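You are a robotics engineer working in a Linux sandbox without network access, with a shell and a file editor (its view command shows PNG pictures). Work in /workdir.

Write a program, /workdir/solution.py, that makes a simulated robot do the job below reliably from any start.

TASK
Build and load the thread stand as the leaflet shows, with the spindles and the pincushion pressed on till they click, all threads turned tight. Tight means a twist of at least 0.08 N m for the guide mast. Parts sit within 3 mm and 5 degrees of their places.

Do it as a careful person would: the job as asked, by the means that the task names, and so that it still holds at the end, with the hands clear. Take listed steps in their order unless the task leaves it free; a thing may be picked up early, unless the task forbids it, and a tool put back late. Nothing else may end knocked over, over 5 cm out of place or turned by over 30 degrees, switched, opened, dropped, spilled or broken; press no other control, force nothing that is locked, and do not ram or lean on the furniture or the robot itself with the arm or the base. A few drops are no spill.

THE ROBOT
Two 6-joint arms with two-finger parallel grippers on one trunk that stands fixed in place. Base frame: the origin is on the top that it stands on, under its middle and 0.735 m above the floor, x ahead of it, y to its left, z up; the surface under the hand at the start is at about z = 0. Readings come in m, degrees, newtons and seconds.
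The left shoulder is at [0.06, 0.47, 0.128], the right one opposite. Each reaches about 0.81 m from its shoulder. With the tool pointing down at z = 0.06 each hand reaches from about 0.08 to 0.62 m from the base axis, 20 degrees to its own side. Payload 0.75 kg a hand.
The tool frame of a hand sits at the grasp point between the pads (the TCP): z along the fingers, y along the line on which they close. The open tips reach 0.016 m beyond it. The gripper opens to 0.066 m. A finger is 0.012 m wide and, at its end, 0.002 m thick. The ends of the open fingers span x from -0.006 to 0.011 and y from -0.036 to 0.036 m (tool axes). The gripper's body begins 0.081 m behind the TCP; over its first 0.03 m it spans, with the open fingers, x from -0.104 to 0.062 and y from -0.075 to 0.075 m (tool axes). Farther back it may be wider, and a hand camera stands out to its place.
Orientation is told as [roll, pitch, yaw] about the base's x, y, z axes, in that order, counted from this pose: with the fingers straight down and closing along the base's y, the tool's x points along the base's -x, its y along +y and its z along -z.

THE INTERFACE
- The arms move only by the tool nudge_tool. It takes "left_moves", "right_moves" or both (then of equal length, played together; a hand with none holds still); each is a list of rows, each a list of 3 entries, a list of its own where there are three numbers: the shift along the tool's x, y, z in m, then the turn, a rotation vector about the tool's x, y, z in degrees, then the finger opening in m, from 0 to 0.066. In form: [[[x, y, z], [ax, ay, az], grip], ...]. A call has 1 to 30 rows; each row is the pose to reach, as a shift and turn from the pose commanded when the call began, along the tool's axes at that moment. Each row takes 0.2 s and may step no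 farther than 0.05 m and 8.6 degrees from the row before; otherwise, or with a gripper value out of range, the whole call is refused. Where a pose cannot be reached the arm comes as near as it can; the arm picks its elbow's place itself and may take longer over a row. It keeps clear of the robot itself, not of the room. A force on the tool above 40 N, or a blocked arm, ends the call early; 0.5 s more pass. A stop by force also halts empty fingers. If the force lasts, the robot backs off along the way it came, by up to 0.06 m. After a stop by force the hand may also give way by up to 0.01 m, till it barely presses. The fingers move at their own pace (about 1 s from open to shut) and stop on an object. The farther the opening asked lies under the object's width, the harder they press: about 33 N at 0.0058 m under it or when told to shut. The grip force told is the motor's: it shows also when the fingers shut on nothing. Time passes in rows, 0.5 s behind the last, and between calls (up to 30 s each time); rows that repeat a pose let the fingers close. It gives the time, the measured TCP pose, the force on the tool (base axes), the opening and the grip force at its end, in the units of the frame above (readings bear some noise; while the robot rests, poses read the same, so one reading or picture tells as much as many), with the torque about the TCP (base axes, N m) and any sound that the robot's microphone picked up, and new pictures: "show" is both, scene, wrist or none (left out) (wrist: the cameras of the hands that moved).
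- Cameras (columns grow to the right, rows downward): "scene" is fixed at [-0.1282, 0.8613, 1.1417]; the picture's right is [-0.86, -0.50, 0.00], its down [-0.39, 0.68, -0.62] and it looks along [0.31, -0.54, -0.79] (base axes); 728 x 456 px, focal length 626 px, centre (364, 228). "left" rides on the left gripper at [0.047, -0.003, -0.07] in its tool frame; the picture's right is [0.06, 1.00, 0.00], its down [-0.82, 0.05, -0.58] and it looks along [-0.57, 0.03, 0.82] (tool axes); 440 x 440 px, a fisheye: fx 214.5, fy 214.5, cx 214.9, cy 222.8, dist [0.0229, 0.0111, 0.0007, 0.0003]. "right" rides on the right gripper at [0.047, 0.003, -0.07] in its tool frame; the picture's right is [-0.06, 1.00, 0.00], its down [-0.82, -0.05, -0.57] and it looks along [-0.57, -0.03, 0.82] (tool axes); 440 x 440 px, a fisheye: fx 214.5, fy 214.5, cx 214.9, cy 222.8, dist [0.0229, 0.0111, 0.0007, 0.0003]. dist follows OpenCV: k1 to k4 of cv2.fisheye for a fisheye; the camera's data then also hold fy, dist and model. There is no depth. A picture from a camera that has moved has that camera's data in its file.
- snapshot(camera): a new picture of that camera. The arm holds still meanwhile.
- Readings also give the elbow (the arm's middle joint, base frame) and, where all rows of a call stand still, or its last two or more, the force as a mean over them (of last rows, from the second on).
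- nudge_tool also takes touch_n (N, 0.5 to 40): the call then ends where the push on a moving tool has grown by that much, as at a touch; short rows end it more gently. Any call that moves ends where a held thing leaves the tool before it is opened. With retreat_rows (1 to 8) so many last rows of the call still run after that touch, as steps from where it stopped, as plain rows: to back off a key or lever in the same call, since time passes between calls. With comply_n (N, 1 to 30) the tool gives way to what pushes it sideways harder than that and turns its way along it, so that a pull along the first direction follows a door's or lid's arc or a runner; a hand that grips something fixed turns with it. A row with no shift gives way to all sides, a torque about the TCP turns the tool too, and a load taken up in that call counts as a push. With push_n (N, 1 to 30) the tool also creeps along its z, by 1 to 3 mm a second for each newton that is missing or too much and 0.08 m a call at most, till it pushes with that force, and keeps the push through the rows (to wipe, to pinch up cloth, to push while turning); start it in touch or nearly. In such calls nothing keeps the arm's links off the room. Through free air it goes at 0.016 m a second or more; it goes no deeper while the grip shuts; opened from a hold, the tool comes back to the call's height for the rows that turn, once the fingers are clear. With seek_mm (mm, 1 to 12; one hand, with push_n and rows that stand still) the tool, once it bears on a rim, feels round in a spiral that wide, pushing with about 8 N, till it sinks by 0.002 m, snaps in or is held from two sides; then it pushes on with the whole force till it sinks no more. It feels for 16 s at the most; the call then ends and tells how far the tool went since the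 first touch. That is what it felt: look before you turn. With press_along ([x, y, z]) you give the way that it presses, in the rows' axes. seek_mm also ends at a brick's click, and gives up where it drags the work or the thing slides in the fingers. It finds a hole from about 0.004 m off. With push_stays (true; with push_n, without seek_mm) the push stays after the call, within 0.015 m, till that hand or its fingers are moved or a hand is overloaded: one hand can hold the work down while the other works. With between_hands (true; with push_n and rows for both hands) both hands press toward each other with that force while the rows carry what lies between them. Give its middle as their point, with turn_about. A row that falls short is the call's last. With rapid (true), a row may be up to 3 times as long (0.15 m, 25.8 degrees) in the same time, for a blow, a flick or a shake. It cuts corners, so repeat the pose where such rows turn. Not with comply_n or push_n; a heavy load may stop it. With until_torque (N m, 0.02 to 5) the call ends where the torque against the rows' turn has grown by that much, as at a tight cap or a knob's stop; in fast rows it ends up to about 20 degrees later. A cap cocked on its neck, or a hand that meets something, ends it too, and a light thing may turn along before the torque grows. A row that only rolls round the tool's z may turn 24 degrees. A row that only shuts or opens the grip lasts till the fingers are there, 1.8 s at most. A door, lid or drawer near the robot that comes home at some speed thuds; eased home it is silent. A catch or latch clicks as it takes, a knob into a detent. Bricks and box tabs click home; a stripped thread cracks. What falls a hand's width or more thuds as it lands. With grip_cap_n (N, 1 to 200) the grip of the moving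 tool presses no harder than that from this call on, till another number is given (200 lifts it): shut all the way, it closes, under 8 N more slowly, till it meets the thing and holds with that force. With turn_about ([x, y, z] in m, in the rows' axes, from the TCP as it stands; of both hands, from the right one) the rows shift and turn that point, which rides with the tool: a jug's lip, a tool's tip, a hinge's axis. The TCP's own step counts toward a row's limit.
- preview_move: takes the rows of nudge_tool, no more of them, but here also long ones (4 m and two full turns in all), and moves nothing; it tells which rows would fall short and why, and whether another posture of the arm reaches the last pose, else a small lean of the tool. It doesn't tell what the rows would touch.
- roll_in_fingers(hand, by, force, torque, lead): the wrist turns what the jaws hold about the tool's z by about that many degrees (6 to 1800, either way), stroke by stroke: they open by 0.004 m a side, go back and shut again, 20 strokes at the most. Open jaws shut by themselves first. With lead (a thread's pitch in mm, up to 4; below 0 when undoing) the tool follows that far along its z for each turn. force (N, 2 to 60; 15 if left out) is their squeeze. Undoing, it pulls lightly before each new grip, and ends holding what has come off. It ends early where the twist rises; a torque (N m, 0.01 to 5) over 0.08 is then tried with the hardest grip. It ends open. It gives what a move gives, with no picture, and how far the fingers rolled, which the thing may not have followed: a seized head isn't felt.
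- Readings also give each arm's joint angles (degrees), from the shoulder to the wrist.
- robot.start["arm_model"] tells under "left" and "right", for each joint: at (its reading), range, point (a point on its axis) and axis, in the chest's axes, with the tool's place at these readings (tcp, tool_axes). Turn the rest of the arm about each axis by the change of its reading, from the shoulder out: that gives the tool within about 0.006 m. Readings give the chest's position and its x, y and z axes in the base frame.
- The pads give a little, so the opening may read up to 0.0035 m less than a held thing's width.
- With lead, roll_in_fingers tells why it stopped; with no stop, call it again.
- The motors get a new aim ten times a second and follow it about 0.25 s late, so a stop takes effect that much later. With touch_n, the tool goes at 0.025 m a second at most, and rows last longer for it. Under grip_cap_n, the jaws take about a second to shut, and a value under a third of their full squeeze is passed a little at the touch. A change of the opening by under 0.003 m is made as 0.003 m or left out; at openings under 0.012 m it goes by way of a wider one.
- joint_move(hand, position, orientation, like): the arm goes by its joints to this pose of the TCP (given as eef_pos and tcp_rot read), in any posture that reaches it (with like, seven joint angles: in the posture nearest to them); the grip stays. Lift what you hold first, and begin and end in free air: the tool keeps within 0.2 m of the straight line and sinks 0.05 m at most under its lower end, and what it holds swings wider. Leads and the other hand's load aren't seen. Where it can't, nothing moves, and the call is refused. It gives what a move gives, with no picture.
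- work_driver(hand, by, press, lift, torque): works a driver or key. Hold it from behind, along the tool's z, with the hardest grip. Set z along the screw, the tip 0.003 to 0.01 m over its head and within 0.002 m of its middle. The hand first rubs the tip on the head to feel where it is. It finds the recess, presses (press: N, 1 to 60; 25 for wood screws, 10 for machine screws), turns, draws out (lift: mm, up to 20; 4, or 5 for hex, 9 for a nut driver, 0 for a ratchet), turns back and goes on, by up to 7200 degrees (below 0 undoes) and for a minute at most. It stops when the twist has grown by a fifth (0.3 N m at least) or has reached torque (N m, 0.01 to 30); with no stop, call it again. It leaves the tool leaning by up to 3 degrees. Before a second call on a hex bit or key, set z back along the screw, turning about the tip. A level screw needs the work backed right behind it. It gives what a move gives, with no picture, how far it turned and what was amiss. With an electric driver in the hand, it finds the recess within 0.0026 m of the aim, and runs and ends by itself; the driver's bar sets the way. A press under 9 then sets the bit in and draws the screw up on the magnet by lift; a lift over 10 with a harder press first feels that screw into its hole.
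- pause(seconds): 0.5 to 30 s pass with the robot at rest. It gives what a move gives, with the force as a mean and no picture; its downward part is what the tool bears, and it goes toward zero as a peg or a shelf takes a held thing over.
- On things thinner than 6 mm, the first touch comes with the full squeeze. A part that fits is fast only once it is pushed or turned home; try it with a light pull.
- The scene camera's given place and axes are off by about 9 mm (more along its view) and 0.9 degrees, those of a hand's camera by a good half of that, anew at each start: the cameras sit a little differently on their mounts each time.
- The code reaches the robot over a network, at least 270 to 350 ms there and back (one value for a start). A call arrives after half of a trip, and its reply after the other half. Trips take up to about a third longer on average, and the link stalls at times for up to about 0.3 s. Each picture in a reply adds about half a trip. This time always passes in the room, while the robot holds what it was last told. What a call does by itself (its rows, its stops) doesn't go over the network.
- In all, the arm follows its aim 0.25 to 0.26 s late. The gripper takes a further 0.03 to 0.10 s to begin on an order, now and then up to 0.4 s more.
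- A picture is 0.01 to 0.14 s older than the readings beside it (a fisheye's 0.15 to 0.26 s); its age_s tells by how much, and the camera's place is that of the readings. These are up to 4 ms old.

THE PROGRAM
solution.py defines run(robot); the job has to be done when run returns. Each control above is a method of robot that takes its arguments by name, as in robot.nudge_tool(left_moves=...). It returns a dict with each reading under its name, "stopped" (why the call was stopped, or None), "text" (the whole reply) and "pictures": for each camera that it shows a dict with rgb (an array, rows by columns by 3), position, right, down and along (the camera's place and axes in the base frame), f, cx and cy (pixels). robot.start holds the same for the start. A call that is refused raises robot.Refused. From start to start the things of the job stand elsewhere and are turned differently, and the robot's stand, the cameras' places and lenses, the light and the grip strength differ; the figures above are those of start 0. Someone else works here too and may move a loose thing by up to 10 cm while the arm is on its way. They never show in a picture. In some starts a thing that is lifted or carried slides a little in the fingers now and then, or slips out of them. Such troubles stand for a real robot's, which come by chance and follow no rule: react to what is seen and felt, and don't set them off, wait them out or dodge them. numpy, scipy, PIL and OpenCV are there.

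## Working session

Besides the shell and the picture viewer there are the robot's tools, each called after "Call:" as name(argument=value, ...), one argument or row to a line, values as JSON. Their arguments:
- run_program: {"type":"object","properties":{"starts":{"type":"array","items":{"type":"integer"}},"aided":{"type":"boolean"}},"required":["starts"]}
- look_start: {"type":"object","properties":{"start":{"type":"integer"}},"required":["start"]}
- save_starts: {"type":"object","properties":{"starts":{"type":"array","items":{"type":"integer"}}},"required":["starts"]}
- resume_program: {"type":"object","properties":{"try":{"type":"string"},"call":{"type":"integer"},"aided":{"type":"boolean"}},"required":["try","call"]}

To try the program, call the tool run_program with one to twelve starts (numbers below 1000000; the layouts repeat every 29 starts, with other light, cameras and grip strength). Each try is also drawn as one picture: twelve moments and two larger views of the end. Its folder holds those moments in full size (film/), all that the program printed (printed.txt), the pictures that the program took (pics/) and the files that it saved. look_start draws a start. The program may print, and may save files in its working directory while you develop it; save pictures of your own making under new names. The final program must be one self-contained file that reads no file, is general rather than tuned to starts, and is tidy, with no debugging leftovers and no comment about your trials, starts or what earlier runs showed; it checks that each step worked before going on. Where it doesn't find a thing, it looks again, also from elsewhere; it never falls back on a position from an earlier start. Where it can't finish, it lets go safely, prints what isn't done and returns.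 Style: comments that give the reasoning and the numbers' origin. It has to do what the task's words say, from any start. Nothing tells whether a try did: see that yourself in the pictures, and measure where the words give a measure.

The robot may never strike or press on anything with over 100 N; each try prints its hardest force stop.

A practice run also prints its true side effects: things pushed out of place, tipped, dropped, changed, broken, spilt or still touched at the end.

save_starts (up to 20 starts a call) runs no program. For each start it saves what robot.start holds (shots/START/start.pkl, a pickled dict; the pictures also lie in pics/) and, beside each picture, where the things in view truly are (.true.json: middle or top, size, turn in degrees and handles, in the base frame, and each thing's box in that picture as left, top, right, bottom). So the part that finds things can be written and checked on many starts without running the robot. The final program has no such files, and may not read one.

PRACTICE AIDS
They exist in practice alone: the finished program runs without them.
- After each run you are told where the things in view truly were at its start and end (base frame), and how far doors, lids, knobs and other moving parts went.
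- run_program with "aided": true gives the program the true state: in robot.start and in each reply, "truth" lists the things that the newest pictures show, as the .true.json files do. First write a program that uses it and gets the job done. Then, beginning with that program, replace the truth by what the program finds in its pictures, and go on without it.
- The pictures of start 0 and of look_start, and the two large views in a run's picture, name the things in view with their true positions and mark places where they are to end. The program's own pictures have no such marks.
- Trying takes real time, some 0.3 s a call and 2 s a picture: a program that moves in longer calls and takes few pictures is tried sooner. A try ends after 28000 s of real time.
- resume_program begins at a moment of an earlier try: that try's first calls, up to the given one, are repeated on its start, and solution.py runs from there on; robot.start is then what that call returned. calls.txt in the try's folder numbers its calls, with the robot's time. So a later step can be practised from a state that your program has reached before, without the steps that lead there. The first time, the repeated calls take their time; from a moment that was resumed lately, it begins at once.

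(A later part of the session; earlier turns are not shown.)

```bash
cd /workdir && cat src/p7_planning.py
```

```text
# ----------------------------------------------------------------------------
# Planning: which poses suit an arm, and how far the hand keeps from things.
# ----------------------------------------------------------------------------
HAND_BODY = np.vstack([solid.points(0.018) for solid in HAND.solids[:-1]])
# A finger's cross-section at some z: x from and to, y (outward from the pad's face) from and to.
FINGER_SECTIONS = np.array([(-72, -20, 20, 5, 29), (-55, -27, 29, 5, 29), (-40, -22, 24, 4, 26), (16, -3, 9, 0, 2)])
FINGER = MM * np.array([(x, y, z) for z in (16, 12, 7, 1, -6, -14, -23, -33, -44, -55, -68)
                        for section in [[np.interp(z, FINGER_SECTIONS[:, 0], c) for c in FINGER_SECTIONS.T[1:]]]
                        for x in np.linspace(*section[:2], 3 if z > 0 else 5) for y in section[2:]])
LOOSE_TOP = 0.095  # over the tallest loose part, a cone on the mat
NEAR = 0.04  # what is farther off than this is of no concern
Bulk = namedtuple("Bulk", "points margins")


def bulk(opening=None, load=None):
    """Points on the hand, with its fingers if an opening is given, and on what it holds.
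    Their margins allow for the gaps between them and for the errors of calibration."""
    parts = [(HAND_BODY, np.full(len(HAND_BODY), 0.008))]
    if opening is not None:
        parts += [((FINGER + opening / 2 * EY) * [1, side, 1], 0.002 + 0.04 * (0.016 - FINGER[:, 2])) for side in (1, -1)]
    if load is not None:
        parts += [(apply(load.in_hand, load.kind.points), np.full(len(load.kind.points), 0.003))]
    return Bulk(*map(np.concatenate, zip(*parts)))


def placed(tools, body):
    """The points of a bulk at each of these tool poses."""
    tools = np.asarray(tools)
    return body.points @ tools[:, :3, :3].transpose(0, 2, 1) + tools[:, None, :3, 3]


def lowest(tools, body):
    return placed(tools, body)[..., 2].min(1)


def clearance(scene, tools, body, things):
    """For each tool pose, how far the hand stays from the things and from the ground."""
    points = placed(tools, body)
    margins = np.broadcast_to(body.margins, points.shape[:2])
    # A fingertip may all but graze the ground or the plate, so a gap to them counts fourfold.
    level_margins = 2.2 * (margins - 0.002)
    gaps = np.minimum(4 * (points[..., 2] - scene.ground(points) - level_margins), NEAR)
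    gaps = np.minimum(gaps, scene.off_walls(points) - margins)
    for thing in things:
        corners = thing.points
        low, high = corners.min(0) - NEAR, corners.max(0) + NEAR
        near = points[..., 2] < high[2]
        near[near] = ((points[near] > low) & (points[near] < high)).all(1)
        local = apply(inverse(thing.pose), points[near])
        for solid in thing.kind.solids if len(local) else ():
            distance = solid.distance(local)
            gap = 4 * (distance - level_margins[near]) if solid is PLATE.solids[0] else distance - margins[near]
            gaps[near] = np.minimum(gaps[near], gap)
    return gaps.min(1)


# From the shoulder to the wrist. The stretched arm has 0.606 m, but the nearer it comes to that,
# the farther the play of its joints throws the tool.
FINE_SPAN, FULL_SPAN = 0.572, 0.59
# Farther back than this, the right upper arm meets the wall behind it.
SHOULDER_LIMIT = {"left": -35 * DEG, "right": -12 * DEG}


def strain(hand, tool, limit=FULL_SPAN):
    """How ill a pose suits the arm: 0 at best, about 1 near a limit, infinite beyond it."""
    span = norm(tool[:3, 3] - HAND_LENGTH * tool[:3, 2] - SHOULDER[hand])
    if span > limit:
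        return np.inf
    _, shoulder, _, roll, pitch, spin = joints_for(hand, tool) / DEG
    # With the forearm rolled by 90 degrees, the last four joints can't move the tool along its axis.
    if shoulder * DEG < SHOULDER_LIMIT[hand] or not 22 < pitch < 119 or abs(spin) > 165 or abs(roll) > 68:
        return np.inf
    return ((max(0, span - 0.5) / 0.065) ** 2 + (max(0, 45 - pitch) / 25) ** 2 + (min(0, shoulder + 5) / 30) ** 2
            + 0.5 * (roll / 80) ** 2 + 0.3 * (spin / 165) ** 2)


def crowding(gap):
    """The cost of a clearance: 0 from 12 mm on, infinite under 0."""
    return np.where(gap < 0, np.inf, 2 * np.maximum(0, 1 - gap / 0.012) ** 2)


def holding(height, lean, pad=PAD):
    """The tool's pose in the frame of a part that it holds at this height and lean."""
    return pose(height * UP, tool_axes(0, lean)) @ pose(-pad)


def best_station(scene, hand, tools, opening, rise, things, thing=None, limit=FULL_SPAN):
    """Of these tool poses, the one that the hand can best come down to from rise m above,
    as (cost, index). Only the hand's body has to keep off the thing that it is about."""
    costs = np.array([strain(hand, tool, limit) if tool[2, 2] < -0.45 else np.inf for tool in tools])
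    for index in np.flatnonzero(np.isfinite(costs)):
        lean = angle_between(tools[index][:3, 2], -UP)
        costs[index] += 0.3 * strain(hand, shifted(tools[index], rise * UP)) + (lean / (50 * DEG)) ** 2
        if scene.retries:  # each further try favours another side to come from
            costs[index] += 0.4 * (1 + np.cos(2 * yaw_of(tools[index]) + 2.4 * scene.retries))
    gaps = np.full(len(tools), NEAR)
    for height in np.linspace(0, rise, int(rise / 0.035) + 2):
        live = np.flatnonzero(np.isfinite(costs) & (gaps >= 0))
        if len(live):
            raised = pose(height * UP) @ np.asarray(tools)[live]
            gaps[live] = np.minimum(gaps[live], clearance(scene, raised, bulk(opening), things))
            if thing is not None and height == 0:
                gaps[live] = np.minimum(gaps[live], clearance(scene, raised, bulk(), [thing]))
    costs += crowding(gaps)
    return costs.min(), int(costs.argmin())


def within_reach(hand, tool):
    """The pose, drawn toward the shoulder or pushed from it as far as the arm needs, or None."""
    outward = unit((tool[:3, 3] - SHOULDER[hand]) * [1, 1, 0])
    trials = (shifted(tool, shift * outward) for shift in sorted(np.linspace(-0.2, 0.2, 21), key=abs))
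    return next((trial for trial in trials if strain(hand, trial) < np.inf), None)


def swing(hand, a, b, arch):
    """Rows from a to b along which every joint turns evenly, but for the forearm, which rises by arch on the way."""
    first, last = joints_for(hand, a), joints_for(hand, b)

    def poses(count):
        return [forward(hand, first + part * (last - first) - arch * np.sin(np.pi * part) * np.eye(6)[2])
                for part in np.linspace(0, 1, count)]

    rough = poses(9)
    twists = np.array([to_twist(inverse(p) @ q) for p, q in zip(rough, rough[1:])])
    count = 8 * max(np.linalg.norm(twists[:, :3], axis=1).max() / ROW_SHIFT,
                    np.linalg.norm(twists[:, 3:], axis=1).max() / ROW_TURN)
    return poses(int(count) + 2)[1:-1] + [b]


def route(scene, arm, goal, things):
    """Rows to a pose in free air: up, across and down. They keep 0.03 m from all things where
    they can, as the arm cuts corners, and over the cones' height, as things may have been moved."""
    start, body = arm.tool, bulk(max(arm.grip, arm.width), arm.load)
    allowed = min(0.005, clearance(scene, [start, goal], body, things).min() - 0.002)

    def cost_of(path):
        gaps = clearance(scene, path, body, things)
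        return 0.02 * len(path) + (np.maximum(0, 1 - gaps / 0.03) ** 2).sum() if gaps.min() >= allowed else np.inf

    def way_out(end, height, shifts):
        """The best straight way from an end of the route up to a height: (cost, its upper end)."""
        if end[2, 3] >= height and len(shifts) == 1:
            return 0.0, end
        tops = [within_reach(arm.hand, shifted(end, [*shift, max(0, height - end[2, 3])])) for shift in shifts]
        return min(((cost_of(between(end, top, 0.02)), top) for top in tops if top is not None),
                   key=lambda option: option[0], default=(np.inf, None))

    best = (np.inf, None)
    slanted = [0.08 * about_z(angle)[:2, 0] for angle in DEG * np.arange(0, 360, 45)]
    for shifts, arch in (([(0, 0)], 0), (slanted, 0), ([(0, 0)], 15 * DEG), ([(0, 0)], 30 * DEG)):
        for height in np.arange(min(start[2, 3], goal[2, 3]), 0.42, 0.035) if best[0] > 5 else ():
            (rising, up), (sinking, over) = way_out(start, height, shifts), way_out(goal, height, shifts)
            if rising + sinking < best[0]:
                across = swing(arm.hand, up, over, arch)
                cost = rising + sinking + cost_of(across) + 0.3 * np.clip((LOOSE_TOP - lowest(across, body)) / 0.03, 0, 1).sum()
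                if cost < best[0]:
                    best = cost, (between(start, up, 0.02, ROW_TURN) + [up] if up is not start else []) + across + (
                        [over] + between(over, goal, 0.015, ROW_TURN) if over is not goal else [])
    if best[1] is None:
        raise Trouble(f"the {arm.hand} hand has no free way")
    return best[1]


def viewpoint(scene, hand, point, earlier):
    """A pose from which the hand sees a point well and from elsewhere than the earlier eyes,
    as (cost, pose). It stays over the cones' height."""
    tools = [pose(point, tool_axes(yaw, lean)) @ pose((aside, 0, -distance))
             for yaw in DEG * np.arange(0, 360, 20) for lean in DEG * np.array([-40, -20, 0, 20])
             for distance in (0.14, 0.2) for aside in (0.0, 0.07)]
    tools = [tool for tool in tools if strain(hand, tool) < np.inf]
    if not tools:
        return np.inf, None
    eyes = (tools @ scene.calibration.camera_in_tool(hand))[:, :3, 3]
    rays = np.linspace(point + 0.04 * unit(eyes - point), eyes, 30, axis=1)
    costs = (np.array([0.5 * strain(hand, tool) for tool in tools]) + 5 * np.linalg.norm(eyes - point, axis=1)
             + 3 * (1 - unit(eyes - point)[:, 2])
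             + crowding(np.minimum(clearance(scene, tools, bulk(OPEN), scene.things) - 0.015,
                                   lowest(tools, bulk(OPEN)) - LOOSE_TOP)))
    for thing in scene.things:
        costs += thing.distance(rays).min(1) < 0.012
    if earlier:
        costs += 2 * np.maximum(0, 1 - np.linalg.norm(eyes[:, None] - earlier, axis=2).min(1) / 0.12)
    return costs.min(), tools[costs.argmin()]


def backdrops(scene, arm):
    """Poses, the best first, at which the camera sees the foot of what the hand holds against bare table."""
    foot, body = arm.load.in_hand[:3, 3], bulk(arm.width, arm.load)
    eye = scene.calibration.camera_in_tool(arm.hand)[:3, 3]
    spots = np.mgrid[0.1:0.72:0.04, -0.5:0.62:0.04, 0:1].reshape(3, -1).T
    bare = ((abs(apply(inverse(scene.mat), spots)[:, :2]) - MAT_HALF).max(1) > 0.025) & (scene.on_table(spots) > 0.05)
    spots = spots[bare & (np.min([thing.distance(spots) for thing in scene.things], 0) > 0.03)]
    options = []
    for spot, yaw in itertools.product(spots, DEG * np.arange(-90, 91, 30)):
        rotation = about_z(yaw) @ arm.tool[:3, :3]
        ray = rotation @ (foot - eye)
        tool = pose(spot + ray * (LOOSE_TOP + 0.01) / min(ray[2], -0.01) - rotation @ foot, rotation)
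        options.append((0.5 * strain(arm.hand, tool) + 5 * norm(tool[:3, 3] - arm.tool[:3, 3]) + 0.3 * abs(yaw), spot, tool))
    for cost, spot, tool in sorted(options, key=lambda option: option[0]):
        ray = np.linspace(spot, apply(tool, foot), 12)
        if (np.isfinite(cost) and min(thing.distance(ray).min() for thing in scene.things) > 0.02
                and clearance(scene, [tool], body, scene.things)[0] > 0.025):
            yield tool


def spun(kind, where):
    """The poses of a part that can't be told from this one."""
    return where @ np.array([pose(rotation=about_z(angle)) for angle in DEG * np.arange(0, 360, 10 if kind.round else 180)])


def turned_like(kind, where, hold, tool):
    """The tool's pose at this hold on a part, spun round it to be most like another pose."""
    rest = where[:3, :3].T @ tool[:3, :3] @ hold[:3, :3].T
    angle = np.arctan2(rest[1, 0] - rest[0, 1], rest[0, 0] + rest[1, 1])
    return where @ pose(rotation=about_z(angle if kind.round else np.pi * round(angle / np.pi))) @ hold


PICK_GAP, RELEASE_GAP = 0.015, 0.009  # by how much the fingers open beyond a part's width
# where: the part's pose; rise: from how high it comes down; limit: of the arm's span there
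Goal = namedtuple("Goal", "where rise limit")
Move = namedtuple("Move", "cost hand thing hold goal")
NO_MOVE = Move(np.inf, None, None, None, None)


def pick_rise(thing):
    return 0.053 if thing.kind is MAST else 0.075


def pick_opening(thing):
    if thing.kind is BAR:  # it can be taken only across, where the mat's edge may leave little room
        return BAR.width + RELEASE_GAP
    return min(OPEN, PICK_GAP + (thing.kind.width if thing.tilt < 50 * DEG else 2 * thing.kind.radius))


def pick_station(scene, hand, thing, hold):
    tools = spun(thing.kind, thing.pose) @ hold
    cost, index = best_station(scene, hand, tools, pick_opening(thing), pick_rise(thing), scene.without(thing), thing)
    return cost, tools[index]


def place_station(scene, hand, thing, hold, goal):
    tools = spun(thing.kind, goal.where) @ hold
    cost, index = best_station(scene, hand, tools, thing.kind.width + RELEASE_GAP, goal.rise,
                               scene.without(thing), limit=goal.limit)
    return cost, tools[index]


def holds_of(kind, leans):
    # A mast is screwed on by rolling the wrist, so it has to lie on the wrist's axis.
    return [(3.0 * (kind is MAST and lean != 0), holding(kind.grip, lean * DEG, PAD * [0, 1, 1] if kind is MAST else PAD))
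            for lean in leans]


def corner_holds(kind):
    """Holds on a lying rod, with their costs. It is too low for the pads' middle, so it passes through their
    lowest corner. A hand that leans by about 45 degrees can stand it up; a steeper one can only lay it elsewhere."""
    for lean in DEG * np.array([-90, -70, -55, -45, -35, 35, 45, 55, 70, 90, 110, -110]):
        down = tool_axes(0, lean)[0] * np.sign(tool_axes(0, lean)[0, 2])
        beyond = ((FINGER - PAD) @ down).max() - (kind.radius - 0.0005)
        for part in (0.5, 0.3, 0.7, 0.15, 0.85):
            yield 3 * abs(part - 0.5), holding(2 * part * kind.middle[2], lean, PAD + max(0, beyond) * down)


def best_move(scene, thing, goals, penalties=None):
    """The hand, the hold and the goal with which a part is best taken and put down."""
    picks, best = [], NO_MOVE
    leans = range(-50, 51, 10) if thing.tilt < 50 * DEG else range(-150, 151, 5)
    holds = corner_holds(thing.kind) if thing.is_lying_rod else holds_of(thing.kind, leans)
    for hand, (cost, hold) in itertools.product(SIDE, holds):
        cost += pick_station(scene, hand, thing, hold)[0]
        picks += [(cost, hand, hold)] * bool(np.isfinite(cost))
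    picks.sort(key=lambda pick: pick[0])
    for goal, penalty in zip(goals, penalties or [0] * len(goals)):
        for cost, hand, hold in picks:
            if cost + penalty < best.cost - 0.3:
                cost += penalty + place_station(scene, hand, thing, hold, goal)[0]
                best = Move(cost, hand, thing, hold, goal) if cost < best.cost else best
    return best


def discomfort(hand, xy):
    """0 in the ring round a shoulder in which its hand works best, 1 at 0.07 m outside of it."""
    return (np.maximum(0, abs(np.linalg.norm(xy - SHOULDER[hand][:2], axis=-1) - 0.39) - 0.09) / 0.07) ** 2


def free_spots(scene, thing, tilt, hands, keep_out):
    """Level places with room round them that these hands reach, as goals and their penalties."""
    kind, others, found = thing.kind, scene.without(thing) + list(keep_out), []
    grid = np.mgrid[0.12:0.53:0.02, -0.44:0.58:0.02].reshape(2, -1).T
    grid = grid[sum(discomfort(hand, grid) for hand in hands) < 6]
    for yaw in DEG * np.arange(0, 360 if tilt else 1 if kind.round else 180, 30 if tilt else 15):
        rotation = about_z(yaw) @ about_y(tilt)
        outline = cv2.convexHull(np.float32((kind.points - kind.middle) @ rotation[:2].T))[:, 0]
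        rim = np.vstack([np.linspace(a, b, int(norm(b - a) / 0.02) + 1, False) for a, b in zip(outline, np.roll(outline, 1, 0))])
        points = np.dstack([grid[:, None] + rim + 0.008 * unit(rim), np.full((len(grid), len(rim)), 0.016)])
        floor = scene.ground(points)
        room = np.min([other.distance(points).min(1) for other in others], 0)
        costs = (sum(discomfort(hand, grid) for hand in hands) + 3 * np.maximum(0, 1 - room / 0.055) ** 2
                 + 1.5 * np.linalg.norm(grid - thing.middle[:2], axis=1) + (floor[:, 0] == 0) * (2 if kind is HOLDER else 0.3))
        usable = (np.ptp(floor, axis=1) == 0) & (room > 0.008) & (scene.on_table(points).min(1) > 0.06)
        if kind in RODS and tilt:  # a rod is laid so that a leaning hand can stand it up next
            tools = [pose((*xy, 0.04), rotation @ tool_axes(np.pi, -45 * DEG)) for xy in grid]
            costs += [3 * min(strain(hand, tool) for hand in hands) for tool in tools]
        found += [(costs[i], grid[i], rotation) for i in np.flatnonzero(usable)]
    chosen = []
    for cost, xy, rotation in sorted(found, key=lambda spot: spot[0]):
        if len(chosen) < 16 and all(norm(xy - other) > 0.03 or other_rotation is not rotation for _, other, other_rotation in chosen):
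            chosen.append((cost, xy, rotation))
    return [Goal(scene.rested(kind, xy, rotation), 0.06, FULL_SPAN) for _, xy, rotation in chosen], [cost for cost, _, _ in chosen]


# ----------------------------------------------------------------------------
# Where the base should stand. A mast can be screwed on only with the hand straight
# down, and only the left hand reaches the rack, so both studs have to be near it.
# ----------------------------------------------------------------------------
MOUNTS = np.array([*STUDS, PEG, *HOLES, *PINS])
PLATE_RIM = Solid(PLATE_HALF / MM, 10, 10).points(0.02)
# What two hands can pinch to slide the base: a place on it, the pads' height and the width.
HANDLES = [(pin, 0.0105, 0.005) for pin in PINS[::2]] + [(stud, 0.0085, 0.006) for stud in STUDS] + [(PEG, 0.0085, 0.008)]
Slide = namedtuple("Slide", "path bent grips blockers")


def awkwardness(scene, where):
    """Under 1 where the whole job can be done with the base at this pose."""
    reach = np.linalg.norm(apply(where, MOUNTS)[:, :2] - SHOULDER["left"][:2], axis=1)
    inset = (MAT_HALF - abs(apply(inverse(scene.mat) @ where, MOUNTS)[:, :2])).min()
    room = min(thing.distance(apply(where, PLATE_RIM)).min() for thing in scene.all(RACK) + scene.all(EASEL))
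    return ((max(0, reach[:2].max() - 0.49) / 0.025) ** 2 + (max(0, reach.max() - 0.52) / 0.04) ** 2
            + (max(0, 0.29 - reach.min()) / 0.05) ** 2 + (max(0, 0.006 - inset) / 0.008) ** 2
            + (max(0, 0.05 - room) / 0.03) ** 2)


def plate_path(start, end, bent, count):
    """A straight way, or one that is bent so as to begin along x and to end along y."""
    turned, shift = wrap(yaw_of(end) - yaw_of(start)), end[:2, 3] - start[:2, 3]
    return [flat_pose(*(start[:2, 3] + (part + bent * part * (1 - part) * np.array([1, -1])) * shift),
                      yaw_of(start) + part * turned, MAT_TOP) for part in np.linspace(0, 1, count)]


def in_the_way(scene, path):
    """The things that the base would touch along a path, or stand too near to at its end."""
    found, back = [], np.array([inverse(where) for where in path])
    for thing in scene.things:
        if thing.kind is not PLATE and thing.carrier is None and norm(thing.middle - path[0][:3, 3]) < 0.7:
            points = thing.points
            points = points[points[:, 2] < 0.06][::2]
            local = np.einsum("pij,nj->pni", back[:, :2, :3], points) + back[:, None, :2, 3]
            gaps = np.linalg.norm(np.maximum(abs(local) - PLATE_HALF, 0), axis=-1).min(1)
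            if gaps.min() < min(0.012, gaps[0] - 0.002) or gaps[-1] < 0.025:
                found.append(thing)
    return found


def best_slide(scene):
    """The slide that brings the base to a good place with the least turning and clearing."""
    start, options = scene.plate.pose, []
    for x, y, yaw in itertools.product(np.arange(0.24, 0.42, 0.012), np.arange(0.0, 0.32, 0.016), DEG * np.arange(0, 360, 15)):
        end, turned = flat_pose(x, y, yaw, MAT_TOP), abs(wrap(yaw - yaw_of(start)))
        if turned < 110 * DEG and np.linalg.norm(apply(end, STUDS)[:, :2] - SHOULDER["left"][:2], axis=1).max() < 0.56:
            options.append((4 * awkwardness(scene, end) + 1.5 * turned + 5 * norm(end[:3, 3] - start[:3, 3]), end))
    ranked = []
    for cost, end in sorted(options, key=lambda option: option[0])[:300]:
        for bent in (False, True):
            path = plate_path(start, end, bent, 7)
            blockers = in_the_way(scene, path)
            if not any(thing.kind in (RACK, EASEL, POST, FOOT) for thing in blockers):
                clearing = sum(1.0 if thing.kind.round else 1.5 for thing in blockers)
                ranked.append((cost + 0.2 * bent + clearing, Slide(path, bent, None, blockers)))
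    best = (np.inf, None)
    for cost, slide in sorted(ranked, key=lambda option: option[0])[:50]:
        if cost < best[0] - 1.5:
            effort, grips = best_grips(scene, slide.path, scene.without(*slide.blockers))
            best = (cost + effort, slide._replace(grips=grips)) if cost + effort < best[0] else best
    if best[1] is None:
        raise Trouble("the base can't be slid to where the left hand reaches both studs")
    return best[1]


def best_grips(scene, path, things):
    """For each hand a handle's width and the tool's pose in the plate's frame, such that both
    can follow the path; with the cost of that."""
    taken = [thing.seat[:2, 3] for thing in things if thing.carrier is scene.plate]
    riding = [thing for thing in things if scene.plate in (thing, thing.carrier)]
    standing, choices = [thing for thing in things if thing not in riding], {}
    for hand in SIDE:
        choices[hand] = []
        for place, height, width in HANDLES:
            if all(norm(place[:2] - xy) > 0.01 for xy in taken):
                holds = [pose(place, about_z(spin)) @ holding(height, lean) for spin in DEG * np.arange(0, 360, 30)
                         for lean in DEG * np.array([-15, 0, 15, 30])]
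                costs = np.array([max(strain(hand, where @ hold) for where in path[::3]) + 1 + hold[2, 2] for hold in holds])
                for index in np.argsort(costs)[:6]:
                    if np.isfinite(costs[index]):
                        tools, body = [where @ holds[index] for where in path], bulk(width + PICK_GAP)
                        gap = min(clearance(scene, tools, body, standing).min(), 0.006 + clearance(scene, tools[:1], body, riding)[0])
                        hover = max(strain(hand, shifted(tool, 0.06 * UP)) for tool in tools[::6])
                        choices[hand].append((costs[index] + crowding(gap) + 0.2 * hover, width, holds[index]))
    best = (np.inf, None)
    for left, right in itertools.product(choices["left"], choices["right"]):
        if left[0] + right[0] < best[0] and hands_apart([where @ left[2] for where in path[::3]], [where @ right[2] for where in path[::3]]):
            best = left[0] + right[0], {"left": left[1:], "right": right[1:]}
    return best


def hands_apart(lefts, rights):
    """The robot stops its hands about 0.15 m apart, and the arms must not cross."""
    for left, right in zip(lefts, rights):
        wrists = apply(left, -HAND_LENGTH * UP) - apply(right, -HAND_LENGTH * UP)
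        if (norm(left[:3, 3] - right[:3, 3]) < 0.165 or norm(wrists) < 0.21 or wrists[1] < 0.08
                or Thing(HAND, right).distance(apply(left, HAND_BODY)).min() < 0.045):
            return False
    return True
```

```bash
cd /workdir && cat src/p8_handling.py
```

```text
# ----------------------------------------------------------------------------
# Looking round, taking parts and putting them down.
# ----------------------------------------------------------------------------
# For the left hand, and mirrored for the right: x, y, z in m, yaw and lean in degrees. The
# first looks lie over all that can stand on the table; the resting hand is out of the other's way.
FIRST_LOOK = (0.27, 0.20, 0.22, 0, 25)
SURVEY = [(0.30, 0.10, 0.22, -40, 0), (0.22, 0.10, 0.21, -70, -10), (0.37, 0.12, 0.21, -15, 10),
          (0.38, 0.30, 0.22, 10, 5), (0.43, 0.43, 0.22, 20, 10), (0.28, 0.36, 0.23, -50, -15)]
REST = (0.34, 0.36, 0.26, 0, 0)
# Where to look, one after the other, for a part that the first looks don't show.
SEARCH_POINTS = [np.array([x, y, 0.02]) for x in (0.2, 0.39, 0.58) for y in (-0.45, -0.25, -0.05, 0.15, 0.33, 0.5)]
# The coloured parts come first, as they can then be left out when the pale ones are sought.
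PARTS = {RACK: 1, BAR: 1, CONES[0]: 1, CONES[2]: 1, CUSHION: 1, CONES[1]: 1, BOBBINS[0]: 1, BOBBINS[2]: 1,
         BOBBINS[1]: 1, HOLDER: 3, MAST: 2, SPINDLE: 3}


def posture(hand, x, y, z, yaw, lean):
    return pose((x, SIDE[hand] * y, z), tool_axes(SIDE[hand] * yaw * DEG, lean * DEG))


def play_in_hand(kind):
    """How far a part may sit otherwise in the hand than meant, as a twist about the pads. They fix
    where it is between them, but it can shift along them and swing about the line on which they close."""
    return np.r_[0.0012, 0.0003, 0.0015, 0.4 * DEG, 0.8 * DEG, (0.01 if kind.round else 0.4) * DEG]


def slid(in_hand, twist):
    return pose(PAD) @ from_twist(twist) @ pose(-PAD) @ in_hand


def track(load, view, camera, bumped):
    """Correct the pose of a part in the hand, and tell whether it is recognised. It is taken to have
    moved only if that explains clearly more of its edges. From one camera a slide and a swing can look
    alike; but its weight makes it slide down, and a bump makes it swing."""
    outline, back = any_shade(load.kind.outline), inverse(camera)
    expected = len(edge_profiles(view, back @ load.in_hand, outline, 1)[0])

    def fit_near(start, doubt, handicap):
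        factor = np.linalg.cholesky(doubt)
        fit = fit_outlines([(view, outline)], lambda z: [back @ slid(start, factor @ z)], 6)
        return (fit.found[0] / (max(fit.seen[0], 0.7 * expected) + 3) - handicap, slid(start, factor @ fit.z),
                factor @ np.linalg.inv(fit.weight) @ factor.T)

    play = np.diag(play_in_hand(load.kind)) ** 2
    options = [fit_near(load.in_hand, load.doubt + 0.1**2 * play + np.diag([0, 0, 0, 0, bumped * 0.3 * DEG, 0]) ** 2, 0)]
    if options[0][0] < 0.85:
        down, held_at = unit(-view.tool[2, :3] * [1, 0, 1]), apply(inverse(load.in_hand), PAD)[2]
        lowest_hold, highest_hold = min(held_at, load.kind.grip) - 0.008, 2 * load.kind.middle[2] + 0.005
        aside, sunk = MM * np.mgrid[-4:4.1, round((lowest_hold - held_at) / MM):(highest_hold - held_at) / MM].reshape(2, -1)
        shifts, leads = aside[:, None] * np.cross(EY, down) + sunk[:, None] * down, []
        # In the hand, the pincushion shows only its ball, which looks the same however it has swung.
        for angle in [0] if load.kind is CUSHION else DEG * np.r_[-40:-10:3, -10:10, 10:41:3]:
            swung = slid(load.in_hand, np.r_[0, 0, 0, angle * EY])
            poses = np.tile(swung, (len(shifts), 1, 1))
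            poses[:, :3, 3] += shifts
            oddness = (0.02 * np.log1p(abs(angle) / DEG) * (0.7 if bumped else 2) + 15 * abs(aside)
                       + 0.02 * np.log1p(abs(sunk) / MM) * np.where(bumped | (sunk < 0), 2.5, 0.7))
            merits = rough_merits(view, back @ poses, outline(apply(inverse(swung), camera[:3, 3]))) - 0.7 * oddness
            leads.append((merits.max(), poses[merits.argmax()], oddness[merits.argmax()]))
        options += [fit_near(start, load.doubt + 0.4**2 * play + np.diag([0, 0, 0, 0, DEG, 0]) ** 2, 0.04 + oddness)
                    for _, start, oddness in sorted(leads, key=lambda lead: -lead[0])[:3]]
    merit, where, doubt = max(options, key=lambda option: option[0])
    if DEBUG: DEBUG("note", "in hand", load.kind.name, (to_twist(pose(-PAD) @ where @ inverse(load.in_hand) @ pose(PAD)) * [1e3, 1e3, 1e3, 57, 57, 57]).round(1), "%.2f %.2f" % (options[0][0], merit))
    if merit > 0.42:
        load.in_hand, load.doubt = where, doubt
    return merit > 0.42


class Handler(Rig):
    def __init__(self, robot):
        super().__init__(robot)
        self.scene = Scene(self.calibration)
        self.lost_at = None  # where the part that went missing last was
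        self.eyes = []  # from where the last searching looks were taken
        self.mounted = {}  # by the number of its step, each part that was let go in its place
        self.done = set()  # the steps whose result was heard, felt or seen

    # Moving.

    def other(self, arm):
        return self.arms["left" if arm.hand == "right" else "right"]

    def check(self, arm, stopped=None):
        """Raise if the last move was stopped, or if the load is no longer between the fingers."""
        if arm.load is not None and arm.width < 0.4 * arm.load.kind.width:
            name, arm.load, self.lost_at = arm.load.kind.name, None, arm.tool[:3, 3]
            raise Trouble(f"the {name} slipped out of the {arm.hand} hand")
        if stopped:
            raise Trouble(f"the {arm.hand} hand was stopped: {stopped}")

    def travel(self, arm, goal):
        things, arm.jitter = self.scene.things + [Thing(HAND, self.other(arm).tool)], np.eye(4)
        self.check(arm, arm.follow(route(self.scene, arm, goal, things) + [goal]))

    def move(self, arm, goal, step):
        self.check(arm, arm.line(goal, step))

    def lift(self, arm, rise):
        self.move(arm, shifted(arm.tool, rise * UP), 0.008)

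    def creep_down(self, arm, goal, point, depth, within=0.001, spin=False):
        """Creep till a point of the tool is right over where it is at the goal, and then down through
        there to this depth, or till it meets something. Gives the depth that it got to."""
        behind, forces, centred = 0.0, [arm.force[2]], False  # behind: by how much it has failed to sink as told
        for count in range(50):
            miss, turned = arm.miss(goal, point), spin * yaw_of(goal @ inverse(arm.tool))
            off = norm(miss[:2]) + 0.11 * abs(turned) + 1e-6  # only the bar can be turned amiss; its holes are 0.11 m out
            centred = centred or behind > 0.001 or miss[2] > -0.0022 and off < within * (1 + count / 20)
            # The vertical force reads steadily to about 1 N as long as the hand keeps sinking. Past
            # the goal, friction on a chamfer may have to be overcome.
            push = 5 if miss[2] > 0.0012 else 2.5
            meets = arm.force[2] > (np.median(forces) + push if behind > 0.001 else max(forces[0], 0) + 12)
            if centred and miss[2] > depth or behind > 0.0035 + 0.001 * push or meets:
                break
            sink = 0.0008 if centred else np.clip(-miss[2] - 0.0016, -0.0008, 0.0013)
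            # Farther down, a chamfer may be guiding it, so only a large offset is worked against.
            gain = 0.7 * (1 if not centred or miss[2] < -0.0008 else max(0, 1 - 0.0012 / off))
            forces.append(arm.force[2])
            self.check(arm, arm.creep(point, np.r_[gain * np.clip(miss[:2], -0.002, 0.002), -sink], gain * turned))
            behind = max(0.0, behind + sink - (arm.miss(goal, point)[2] - miss[2])) * (miss[2] > -0.004)
            if DEBUG: DEBUG("learn", "creep", arm.miss(goal, point) / MM, "behind %.1f" % (behind / MM), centred, arm.force)
        return arm.miss(goal, point)[2]

    def settle(self, arm, goal, point=PAD, depth=-0.0005, within=0.001):
        """Come down to a pose, the last 5 mm by creeping."""
        self.move(arm, arm.poised(goal, point, 0.005), 0.005)
        return self.creep_down(arm, goal, point, depth, within)

    def rest(self, arm):
        goal = posture(arm.hand, *REST)
        if norm(arm.miss(goal)) > 0.04:
            self.travel(arm, goal)

    def use(self, hand):
        self.rest(self.other(self.arms[hand]))
        return self.arms[hand]

    # Looking.

    def loads(self):
        return [Thing(arm.load.kind, arm.tool @ arm.load.in_hand) for arm in self.arms.values() if arm.load]

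    def learn(self, view, share=0.5):
        """Let a view improve the calibration by the mat and the plate, or else by one of them.
        Tells whether it shows the plate where that is taken to be."""
        self.calibration.locate(view)
        clear = masked(view, self.loads() + [thing for thing in self.scene.things if thing.kind not in (PLATE, POST, FOOT)])
        mat, plate = [Mark("mat", mat_outline, clear)], [Mark("plate", plate_outline, clear)]
        fast = [thing for number, thing in self.mounted.items() if number in self.done]
        plate += [Mark("plate", outline, masked(view, self.loads())) for outline in self.scene.landmarks(view.camera[:3, 3], fast)]
        shown = (self.calibration.learn(view, mat + plate, share) or self.calibration.learn(view, plate, 0.7)
                 or self.calibration.learn(view, mat, share))
        self.scene.update()
        eye = apply(inverse(self.scene.plate.pose), view.camera[:3, 3])
        view.faces_plate = sum(mark.view.shows(view.pixels(apply(self.scene.plate.pose, mark.outline(eye)[:, :3]))).sum()
                               for mark in plate) > 30
        view.shows_plate = "plate" in shown
        return view.shows_plate

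    def see(self, arm):
        view = self.look(arm.hand)
        self.learn(view)
        arm.jitter = view.jitter
        return view

    def see_point(self, point, earlier=()):
        """A new view of a point by the empty hand that is best placed for it, or None."""
        eyes = self.eyes[-4:] + [view.camera[:3, 3] for view in earlier]
        options = [(*viewpoint(self.scene, hand, point, eyes), hand) for hand, arm in self.arms.items() if not arm.load]
        cost, tool, hand = min(options, key=lambda option: option[0] + 2 * norm(self.arms[option[2]].tool[:3, 3] - point))
        if not np.isfinite(cost):
            return None
        arm = self.use(hand)
        arm.grip = OPEN
        self.eyes.append((tool @ self.calibration.camera_in_tool(hand))[:3, 3])
        self.travel(arm, tool)
        return self.see(arm)

    def survey(self):
        """Calibrate both arms, and find the mat, the base and the easel."""
        views = []
        self.move(self.arms["right"], posture("right", *REST), 0.04)
        for hand, arm in self.arms.items():
            for yaw in (0, -25, 25):  # the fingers have to stand out against what lies behind them
                self.move(arm, posture(hand, *FIRST_LOOK) @ pose(rotation=about_z(yaw * DEG)), 0.04)
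                fingers = []
                for opening in (0.025, 0.045, OPEN):
                    arm.set_grip(opening)
                    fingers.append(self.look(hand))
                if self.calibration.learn_mount(fingers):
                    break
            views.append(fingers[-1])
            for numbers in SURVEY:
                self.move(arm, posture(hand, *numbers), 0.04)
                views.append(self.look(hand))
            self.move(arm, posture(hand, *REST), 0.04)
        self.orient(views)
        return views

    def orient(self, views):
        """The mat alone gives a rough calibration, good enough to find the base. As one of its edges
        can be mistaken, the filter then starts again with both, till the views agree."""
        calibration, fresh = self.calibration, copy.deepcopy(self.calibration)
        guess = best_rectangle(from_above(views, MAT_TOP, darkness)[0], MAT_HALF, 0.05, DEG * np.arange(-99, -80, 3))
        calibration.doubt("mat", 0.02, 0.03, guess)
        for view in views:
            calibration.learn(view, [Mark("mat", mat_outline, view)], 0.7)
        # The mat is grey, so it tells each camera's colour cast.
        grid = apply(self.scene.mat, np.mgrid[-1:1:20j, -1:1:20j, 0:1].reshape(3, -1).T * np.r_[MAT_HALF, 0])
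        for view in views:
            calibration.locate(view)
        for hand, white in self.white.items():
            greys = np.vstack([view.colours(view.pixels(grid))[view.shows(view.pixels(grid))] for view in views if view.hand == hand])
            white[:] = np.median(greys / (greys.mean(1, keepdims=True) + 1e-3), 0)
        guesses = calibration.state[calibration.FLAT["mat"]], plate_place(views)
        self.scene.things.append(self.scene.plate)
        for attempt in range(4):
            calibration.state, calibration.covariance = fresh.state.copy(), fresh.covariance.copy()
            for name, guess in zip(("mat", "plate"), guesses):
                calibration.doubt(name, 0.012, 0.04, guess)
            for view in views:
                view.jitter = np.eye(4)
            shown = [view.hand for view in views[attempt:] + views[:attempt] if self.learn(view, 0.7)]
            self.note("orient", attempt, shown.count("left"), shown.count("right"))
            if min(shown.count(hand) for hand in SIDE) >= 3:
                break
        else:
            raise Trouble("the views don't agree on where the mat and the base are")
        for view in views:
            calibration.locate(view)
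        self.scene.things.append(Thing(EASEL, easel_pose(views, self.scene.mat)))

    def missing(self, kind):
        known = self.scene.without(*self.scene.racked) + self.scene.racked + self.loads()
        return PARTS[kind] - sum(thing.kind is kind for thing in known)

    def proof_for(self, thing, views):
        """The merit from which a part is believed. Streaks and upright edges are common, so a rod needs
        two near views and more merit than the others, but the less, the longer it has been missed."""
        if thing.kind not in RODS:
            return SURE
        if sum(norm(view.camera[:3, 3] - thing.middle) < 0.36 for view in views_of(thing.middle, views, [])) < 2:
            return np.inf
        return SURE + max(0.03, 0.2 - 0.04 * self.scene.retries)

    def take_stock(self, views):
        """Enter the missing parts that the views show; gives places where others may be."""
        hints = []
        for kind in PARTS:
            for merit, where in self.scene.find(kind, views, self.missing(kind)) if self.missing(kind) > 0 else ():
                thing = Thing(kind, where)
                self.note("found", kind.name, thing.middle / MM, "tilt %.0f merit %.2f" % (thing.tilt / DEG, merit))
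                if merit >= self.proof_for(thing, views):
                    self.scene.things.append(thing)
                    self.scene.update()
                elif merit > SURE * (1 if kind in RODS else 0.6):
                    hints.append(thing.middle)
        return hints

    def search(self, views=(), near=None):
        """Look round till all parts are known: first near where one was lost, then at what
        might be one, then all over the table, where the least has been seen first."""
        views, points, tried = list(views), list(SEARCH_POINTS), []
        hints = self.take_stock(views) if views else [] if near is None else [np.r_[near[:2], 0.02]]
        while any(self.missing(kind) > 0 for kind in PARTS) and points:
            hints = [hint for hint in hints if sum(norm(hint - other) < 0.03 for other in tried) < 1]
            if near is None:
                points.sort(key=lambda point: -min([norm((view.camera[:3, 3] - point)[:2]) for view in views], default=0) - point[0] - self.search_bias(point))
            else:
                points.sort(key=lambda point: norm(point - near))
            tried.append(hints[0] if hints and len(tried) < 2 * (len(SEARCH_POINTS) - len(points)) + 3 else points.pop(0))
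            view = self.see_point(tried[-1], views)
            if view is not None:
                views.append(view)
                hints = self.take_stock(views)

    def search_bias(self, point):
        """The parts of a kind lie together: the pale ones to the left, the coloured to the right."""
        return 0.5 * any(self.missing(kind) > 0 and (point[1] > 0.1) == (kind in (HOLDER, BAR, RACK)) for kind in PARTS)

    def lose(self, thing, reason):
        """Strike a part from the scene, so that it is looked for again; gives the trouble to raise."""
        self.scene.forget(thing)
        self.lost_at = thing.middle
        return Trouble(reason)

    def sight(self, arm, thing):
        """Look at a loose part from where the hand is and correct its pose; raise if it is gone."""
        view, anchor = self.see(arm), thing.carrier or thing
        clear = masked(view, self.loads() + [post for post in self.scene.things if post.carrier is anchor])
        views = [clear] if anchor.kind is RACK else views_of(thing.middle, [clear], self.scene.without(thing))
        merit, where = self.scene.identify(anchor.kind, views, anchor.middle[:2], 0.004, yaw_of(anchor.pose), anchor.pose)
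        self.note("sight", anchor.kind.name, (apply(where, anchor.kind.middle) - anchor.middle) / MM, "tilt %.0f merit %.2f" % (angle_between(where[:3, 2], UP) / DEG, merit))
        if DEBUG and views: DEBUG("picture", views[0], where, anchor.kind)
        # To be believed at the very place where it is expected, it needn't show so clearly.
        if merit < SURE - 0.1 * (norm(apply(where, anchor.kind.middle) - anchor.middle) < 0.003):
            raise self.lose(anchor, f"the {anchor.kind.name} is no longer where it was")
        anchor.pose = where
        self.scene.update()
        return view

    def sight_load(self, arm, view, bumped=False):
        """Correct the pose of the part in a hand; tells whether the view shows it."""
        load, view = arm.load, masked(view, [])
        near = apply(load.in_hand, load.kind.points)
        view.cover(apply(view.tool, near[near[:, 2] < PAD[2]]), free=1)  # the fingers lie behind that end
        shown = track(load, view, self.calibration.camera_in_tool(arm.hand), bumped)
        if DEBUG: DEBUG("picture", view, view.tool @ load.in_hand, load.kind)
        return shown

    def inspect(self, arm):
        """Measure how a rod sits in the hand. It is a mirror, so its foot shows only against the white table."""
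        self.use(arm.hand)
        for tool in itertools.islice(backdrops(self.scene, arm), 3):
            self.travel(arm, tool)
            if self.sight_load(arm, self.see(arm), bumped=True):
                return
        raise Trouble(f"the {arm.load.kind.name} can't be made out in the {arm.hand} hand")

    def shifted_in_hand(self, arm, view):
        """Whether the top of a rod, which is near the camera and always shows well, has moved in the
        picture. If so, it gives a first idea of how the rod sits now."""
        load, trial, view = arm.load, copy.copy(arm.load), masked(view, [])
        points = apply(trial.in_hand, trial.kind.points)
        view.cover(apply(view.tool, points[points[:, 2] > 0]))
        view.cover(apply(view.tool, points[points[:, 2] < -0.003]), free=1)
        if not track(trial, view, self.calibration.camera_in_tool(arm.hand), True):
            return True
        tops = [view.pixels(apply(view.tool @ rod.in_hand, 2 * rod.kind.middle)) for rod in (trial, load)]
        self.note("top moved %.1f px" % norm(tops[0] - tops[1]))
        if norm(tops[0] - tops[1]) > 8:
            load.in_hand, load.doubt = trial.in_hand, load.doubt + np.diag(play_in_hand(load.kind)) ** 2
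        return norm(tops[0] - tops[1]) > 1.5

    # Taking and putting down.

    def pick(self, move):
        arm, thing, kind = self.use(move.hand), move.thing, move.thing.kind
        tool = pick_station(self.scene, arm.hand, thing, move.hold)[1]
        arm.grip, rise, planned, lying = pick_opening(thing), pick_rise(thing), tool, thing.is_lying_rod
        self.travel(arm, shifted(tool, rise * UP))
        for last in (False, True):
            self.sight(arm, thing)
            tool = turned_like(kind, thing.pose, move.hold, tool)
            if norm(tool[:3, 3] - planned[:3, 3]) > 0.012 or norm(to_twist(inverse(tool) @ planned)[3:]) > 12 * DEG:
                self.move(arm, shifted(planned, rise * UP), 0.012)
                raise Trouble(f"the {kind.name} lies otherwise than it seemed")
            if not last:
                self.move(arm, shifted(tool, 0.02 * UP), 0.009)
        self.settle(arm, tool, depth=0.003 if lying else -0.0005)  # for a lying rod, till the fingertips touch the ground
        self.note("pick", kind.name, arm.hand, arm.miss(tool, PAD) / MM, "lean %.0f" % (angle_between(tool[:3, 2], -UP) / DEG))
        if norm(arm.miss(tool, PAD)) < 0.005:
            arm.set_grip(0)
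        if not -0.0035 < arm.width - kind.width < 0.004:
            width = arm.width
            self.let_go(arm, pick_opening(thing), rise)
            if kind in RODS and width < 0.4 * kind.width:
                self.scene.unrack(thing)
                self.scene.false_leads.append(thing.middle)
                raise self.lose(thing, f"the fingers met no {kind.name}")
            raise Trouble(f"the fingers met {width / MM:.0f} mm instead of the {kind.name}")
        # The pads have drawn the part to their middle and its axis into their plane.
        in_hand, held_at = inverse(arm.tool) @ thing.pose, apply(move.hold, PAD) * UP
        grip = apply(inverse(move.hold) if lying else in_hand, held_at)
        rotation = turn_onto(in_hand[:3, 2], in_hand[:3, 2] * [1, 0, 1]) @ in_hand[:3, :3]
        if not kind.round:
            rotation = turn_onto(rotation[:, 1], np.sign(rotation[1, 1]) * EY) @ rotation
        thing.in_hand = pose(grip * [1, 0, 1], rotation) @ pose(-held_at)
        thing.doubt = np.diag(play_in_hand(kind)) ** 2
        thing.carrier, arm.load = None, thing
        self.scene.forget(thing)
        try:
            self.lift(arm, rise)
        finally:  # a rod that slips out this early drops back into its slot
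            self.scene.unrack(arm.load)
        foot = thing.in_hand[2, 3]
        if not lying:  # that one points at the camera
            (self.shifted_in_hand if kind in RODS else self.sight_load)(arm, self.see(arm))
        if thing.in_hand[2, 3] > foot + 0.008:  # it has slid down in the fingers
            self.lift(arm, thing.in_hand[2, 3] - foot)
        return arm

    def let_go(self, arm, opening, rise, pushing=True):
        """Stop pushing, open the fingers where they are and draw the hand up."""
        if pushing:
            arm.bear(0)
        arm.set_grip(opening)
        thing, arm.load = arm.load, None
        if thing is not None:
            thing.pose = arm.tool @ thing.in_hand
            self.scene.things.append(thing)
        self.lift(arm, rise)

    def station(self, arm, goal):
        """The cost and the tool's pose for setting the load down at a goal."""
        raised = goal._replace(where=shifted(goal.where, 0.002 * UP))  # a slide in the fingers may have used up the tips' room
        return place_station(self.scene, arm.hand, arm.load, inverse(arm.load.in_hand), raised)

    def carry(self, arm, goal):
        """Bring the load over its goal; gives the tool's pose at the goal."""
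        cost, tool = self.station(arm, goal)
        if not np.isfinite(cost):
            raise Trouble(f"the {arm.load.kind.name} is held so that it can't be put in its place")
        self.travel(self.use(arm.hand), shifted(tool, goal.rise * UP))
        return tool

    def put_down(self, arm, goal):
        thing = arm.load
        tool = self.carry(arm, goal)
        for last in (False, True):
            view = self.see(arm)
            if thing.kind not in RODS:
                self.sight_load(arm, view)
            where = self.scene.rested(thing.kind, apply(goal.where, thing.kind.middle)[:2], goal.where[:3, :3])
            tool = turned_like(thing.kind, where, inverse(thing.in_hand), tool)
            self.settle(arm, tool, PAD, 0.006, 0.003) if last else self.move(arm, shifted(tool, 0.02 * UP), 0.009)
        self.note("put down", thing.kind.name, arm.miss(tool) / MM)
        self.let_go(arm, pick_opening(thing), goal.rise, pushing=thing.kind not in RODS)  # any jerk would topple a rod
        thing.pose = self.scene.rested(thing.kind, thing.middle[:2], goal.where[:3, :3])
        if thing.kind not in RODS:
            self.sight(arm, thing)

    def stow(self, arm):
        """Put down what a hand holds, in the steadiest way that its hold allows."""
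        thing = arm.load
        thing.pose = arm.tool @ thing.in_hand
        for tilt in sorted([0.0, *thing.kind.rests], reverse=thing.kind in RODS):
            goals, costs = free_spots(self.scene, thing, tilt, {arm.hand}, ())
            costs = [cost + self.station(arm, goal)[0] for cost, goal in zip(costs, goals)]
            if np.isfinite(costs).any():
                return self.put_down(arm, goals[np.argmin(costs)])
        raise Trouble(f"the {arm.hand} hand finds no place to put down the {thing.kind.name}")

    def set_aside(self, thing, hand, keep_out=()):
        """Put a part upright, or nearer to that, where this hand can take it well."""
        # One that is upside down is first let go a little short of lying on its side.
        move, on_side = NO_MOVE, thing.kind.rests[:1] + 17 * DEG * (thing.kind not in RODS)
        for tilt in [0.0] * (thing.tilt < 135 * DEG) + list(on_side) * (thing.tilt > 50 * DEG):
            for hands in ({hand}, set(SIDE)) if move is NO_MOVE else ():
                if move.cost > 5:
                    spots = free_spots(self.scene, thing, tilt, hands, keep_out)
                    move = min(move, best_move(self.scene, thing, *spots), key=lambda move: move.cost)
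        if move is NO_MOVE:
            raise self.lose(thing.carrier or thing, f"no hand can move the {thing.kind.name} as it seems to lie")
        self.note("aside", thing.kind.name, move.hand, thing.middle / MM, move.goal.where[:3, 3] / MM, "%.1f" % move.cost)
        self.put_down(self.pick(move), move.goal)

    def note(self, *words):
        self.robot.note(*words)
```

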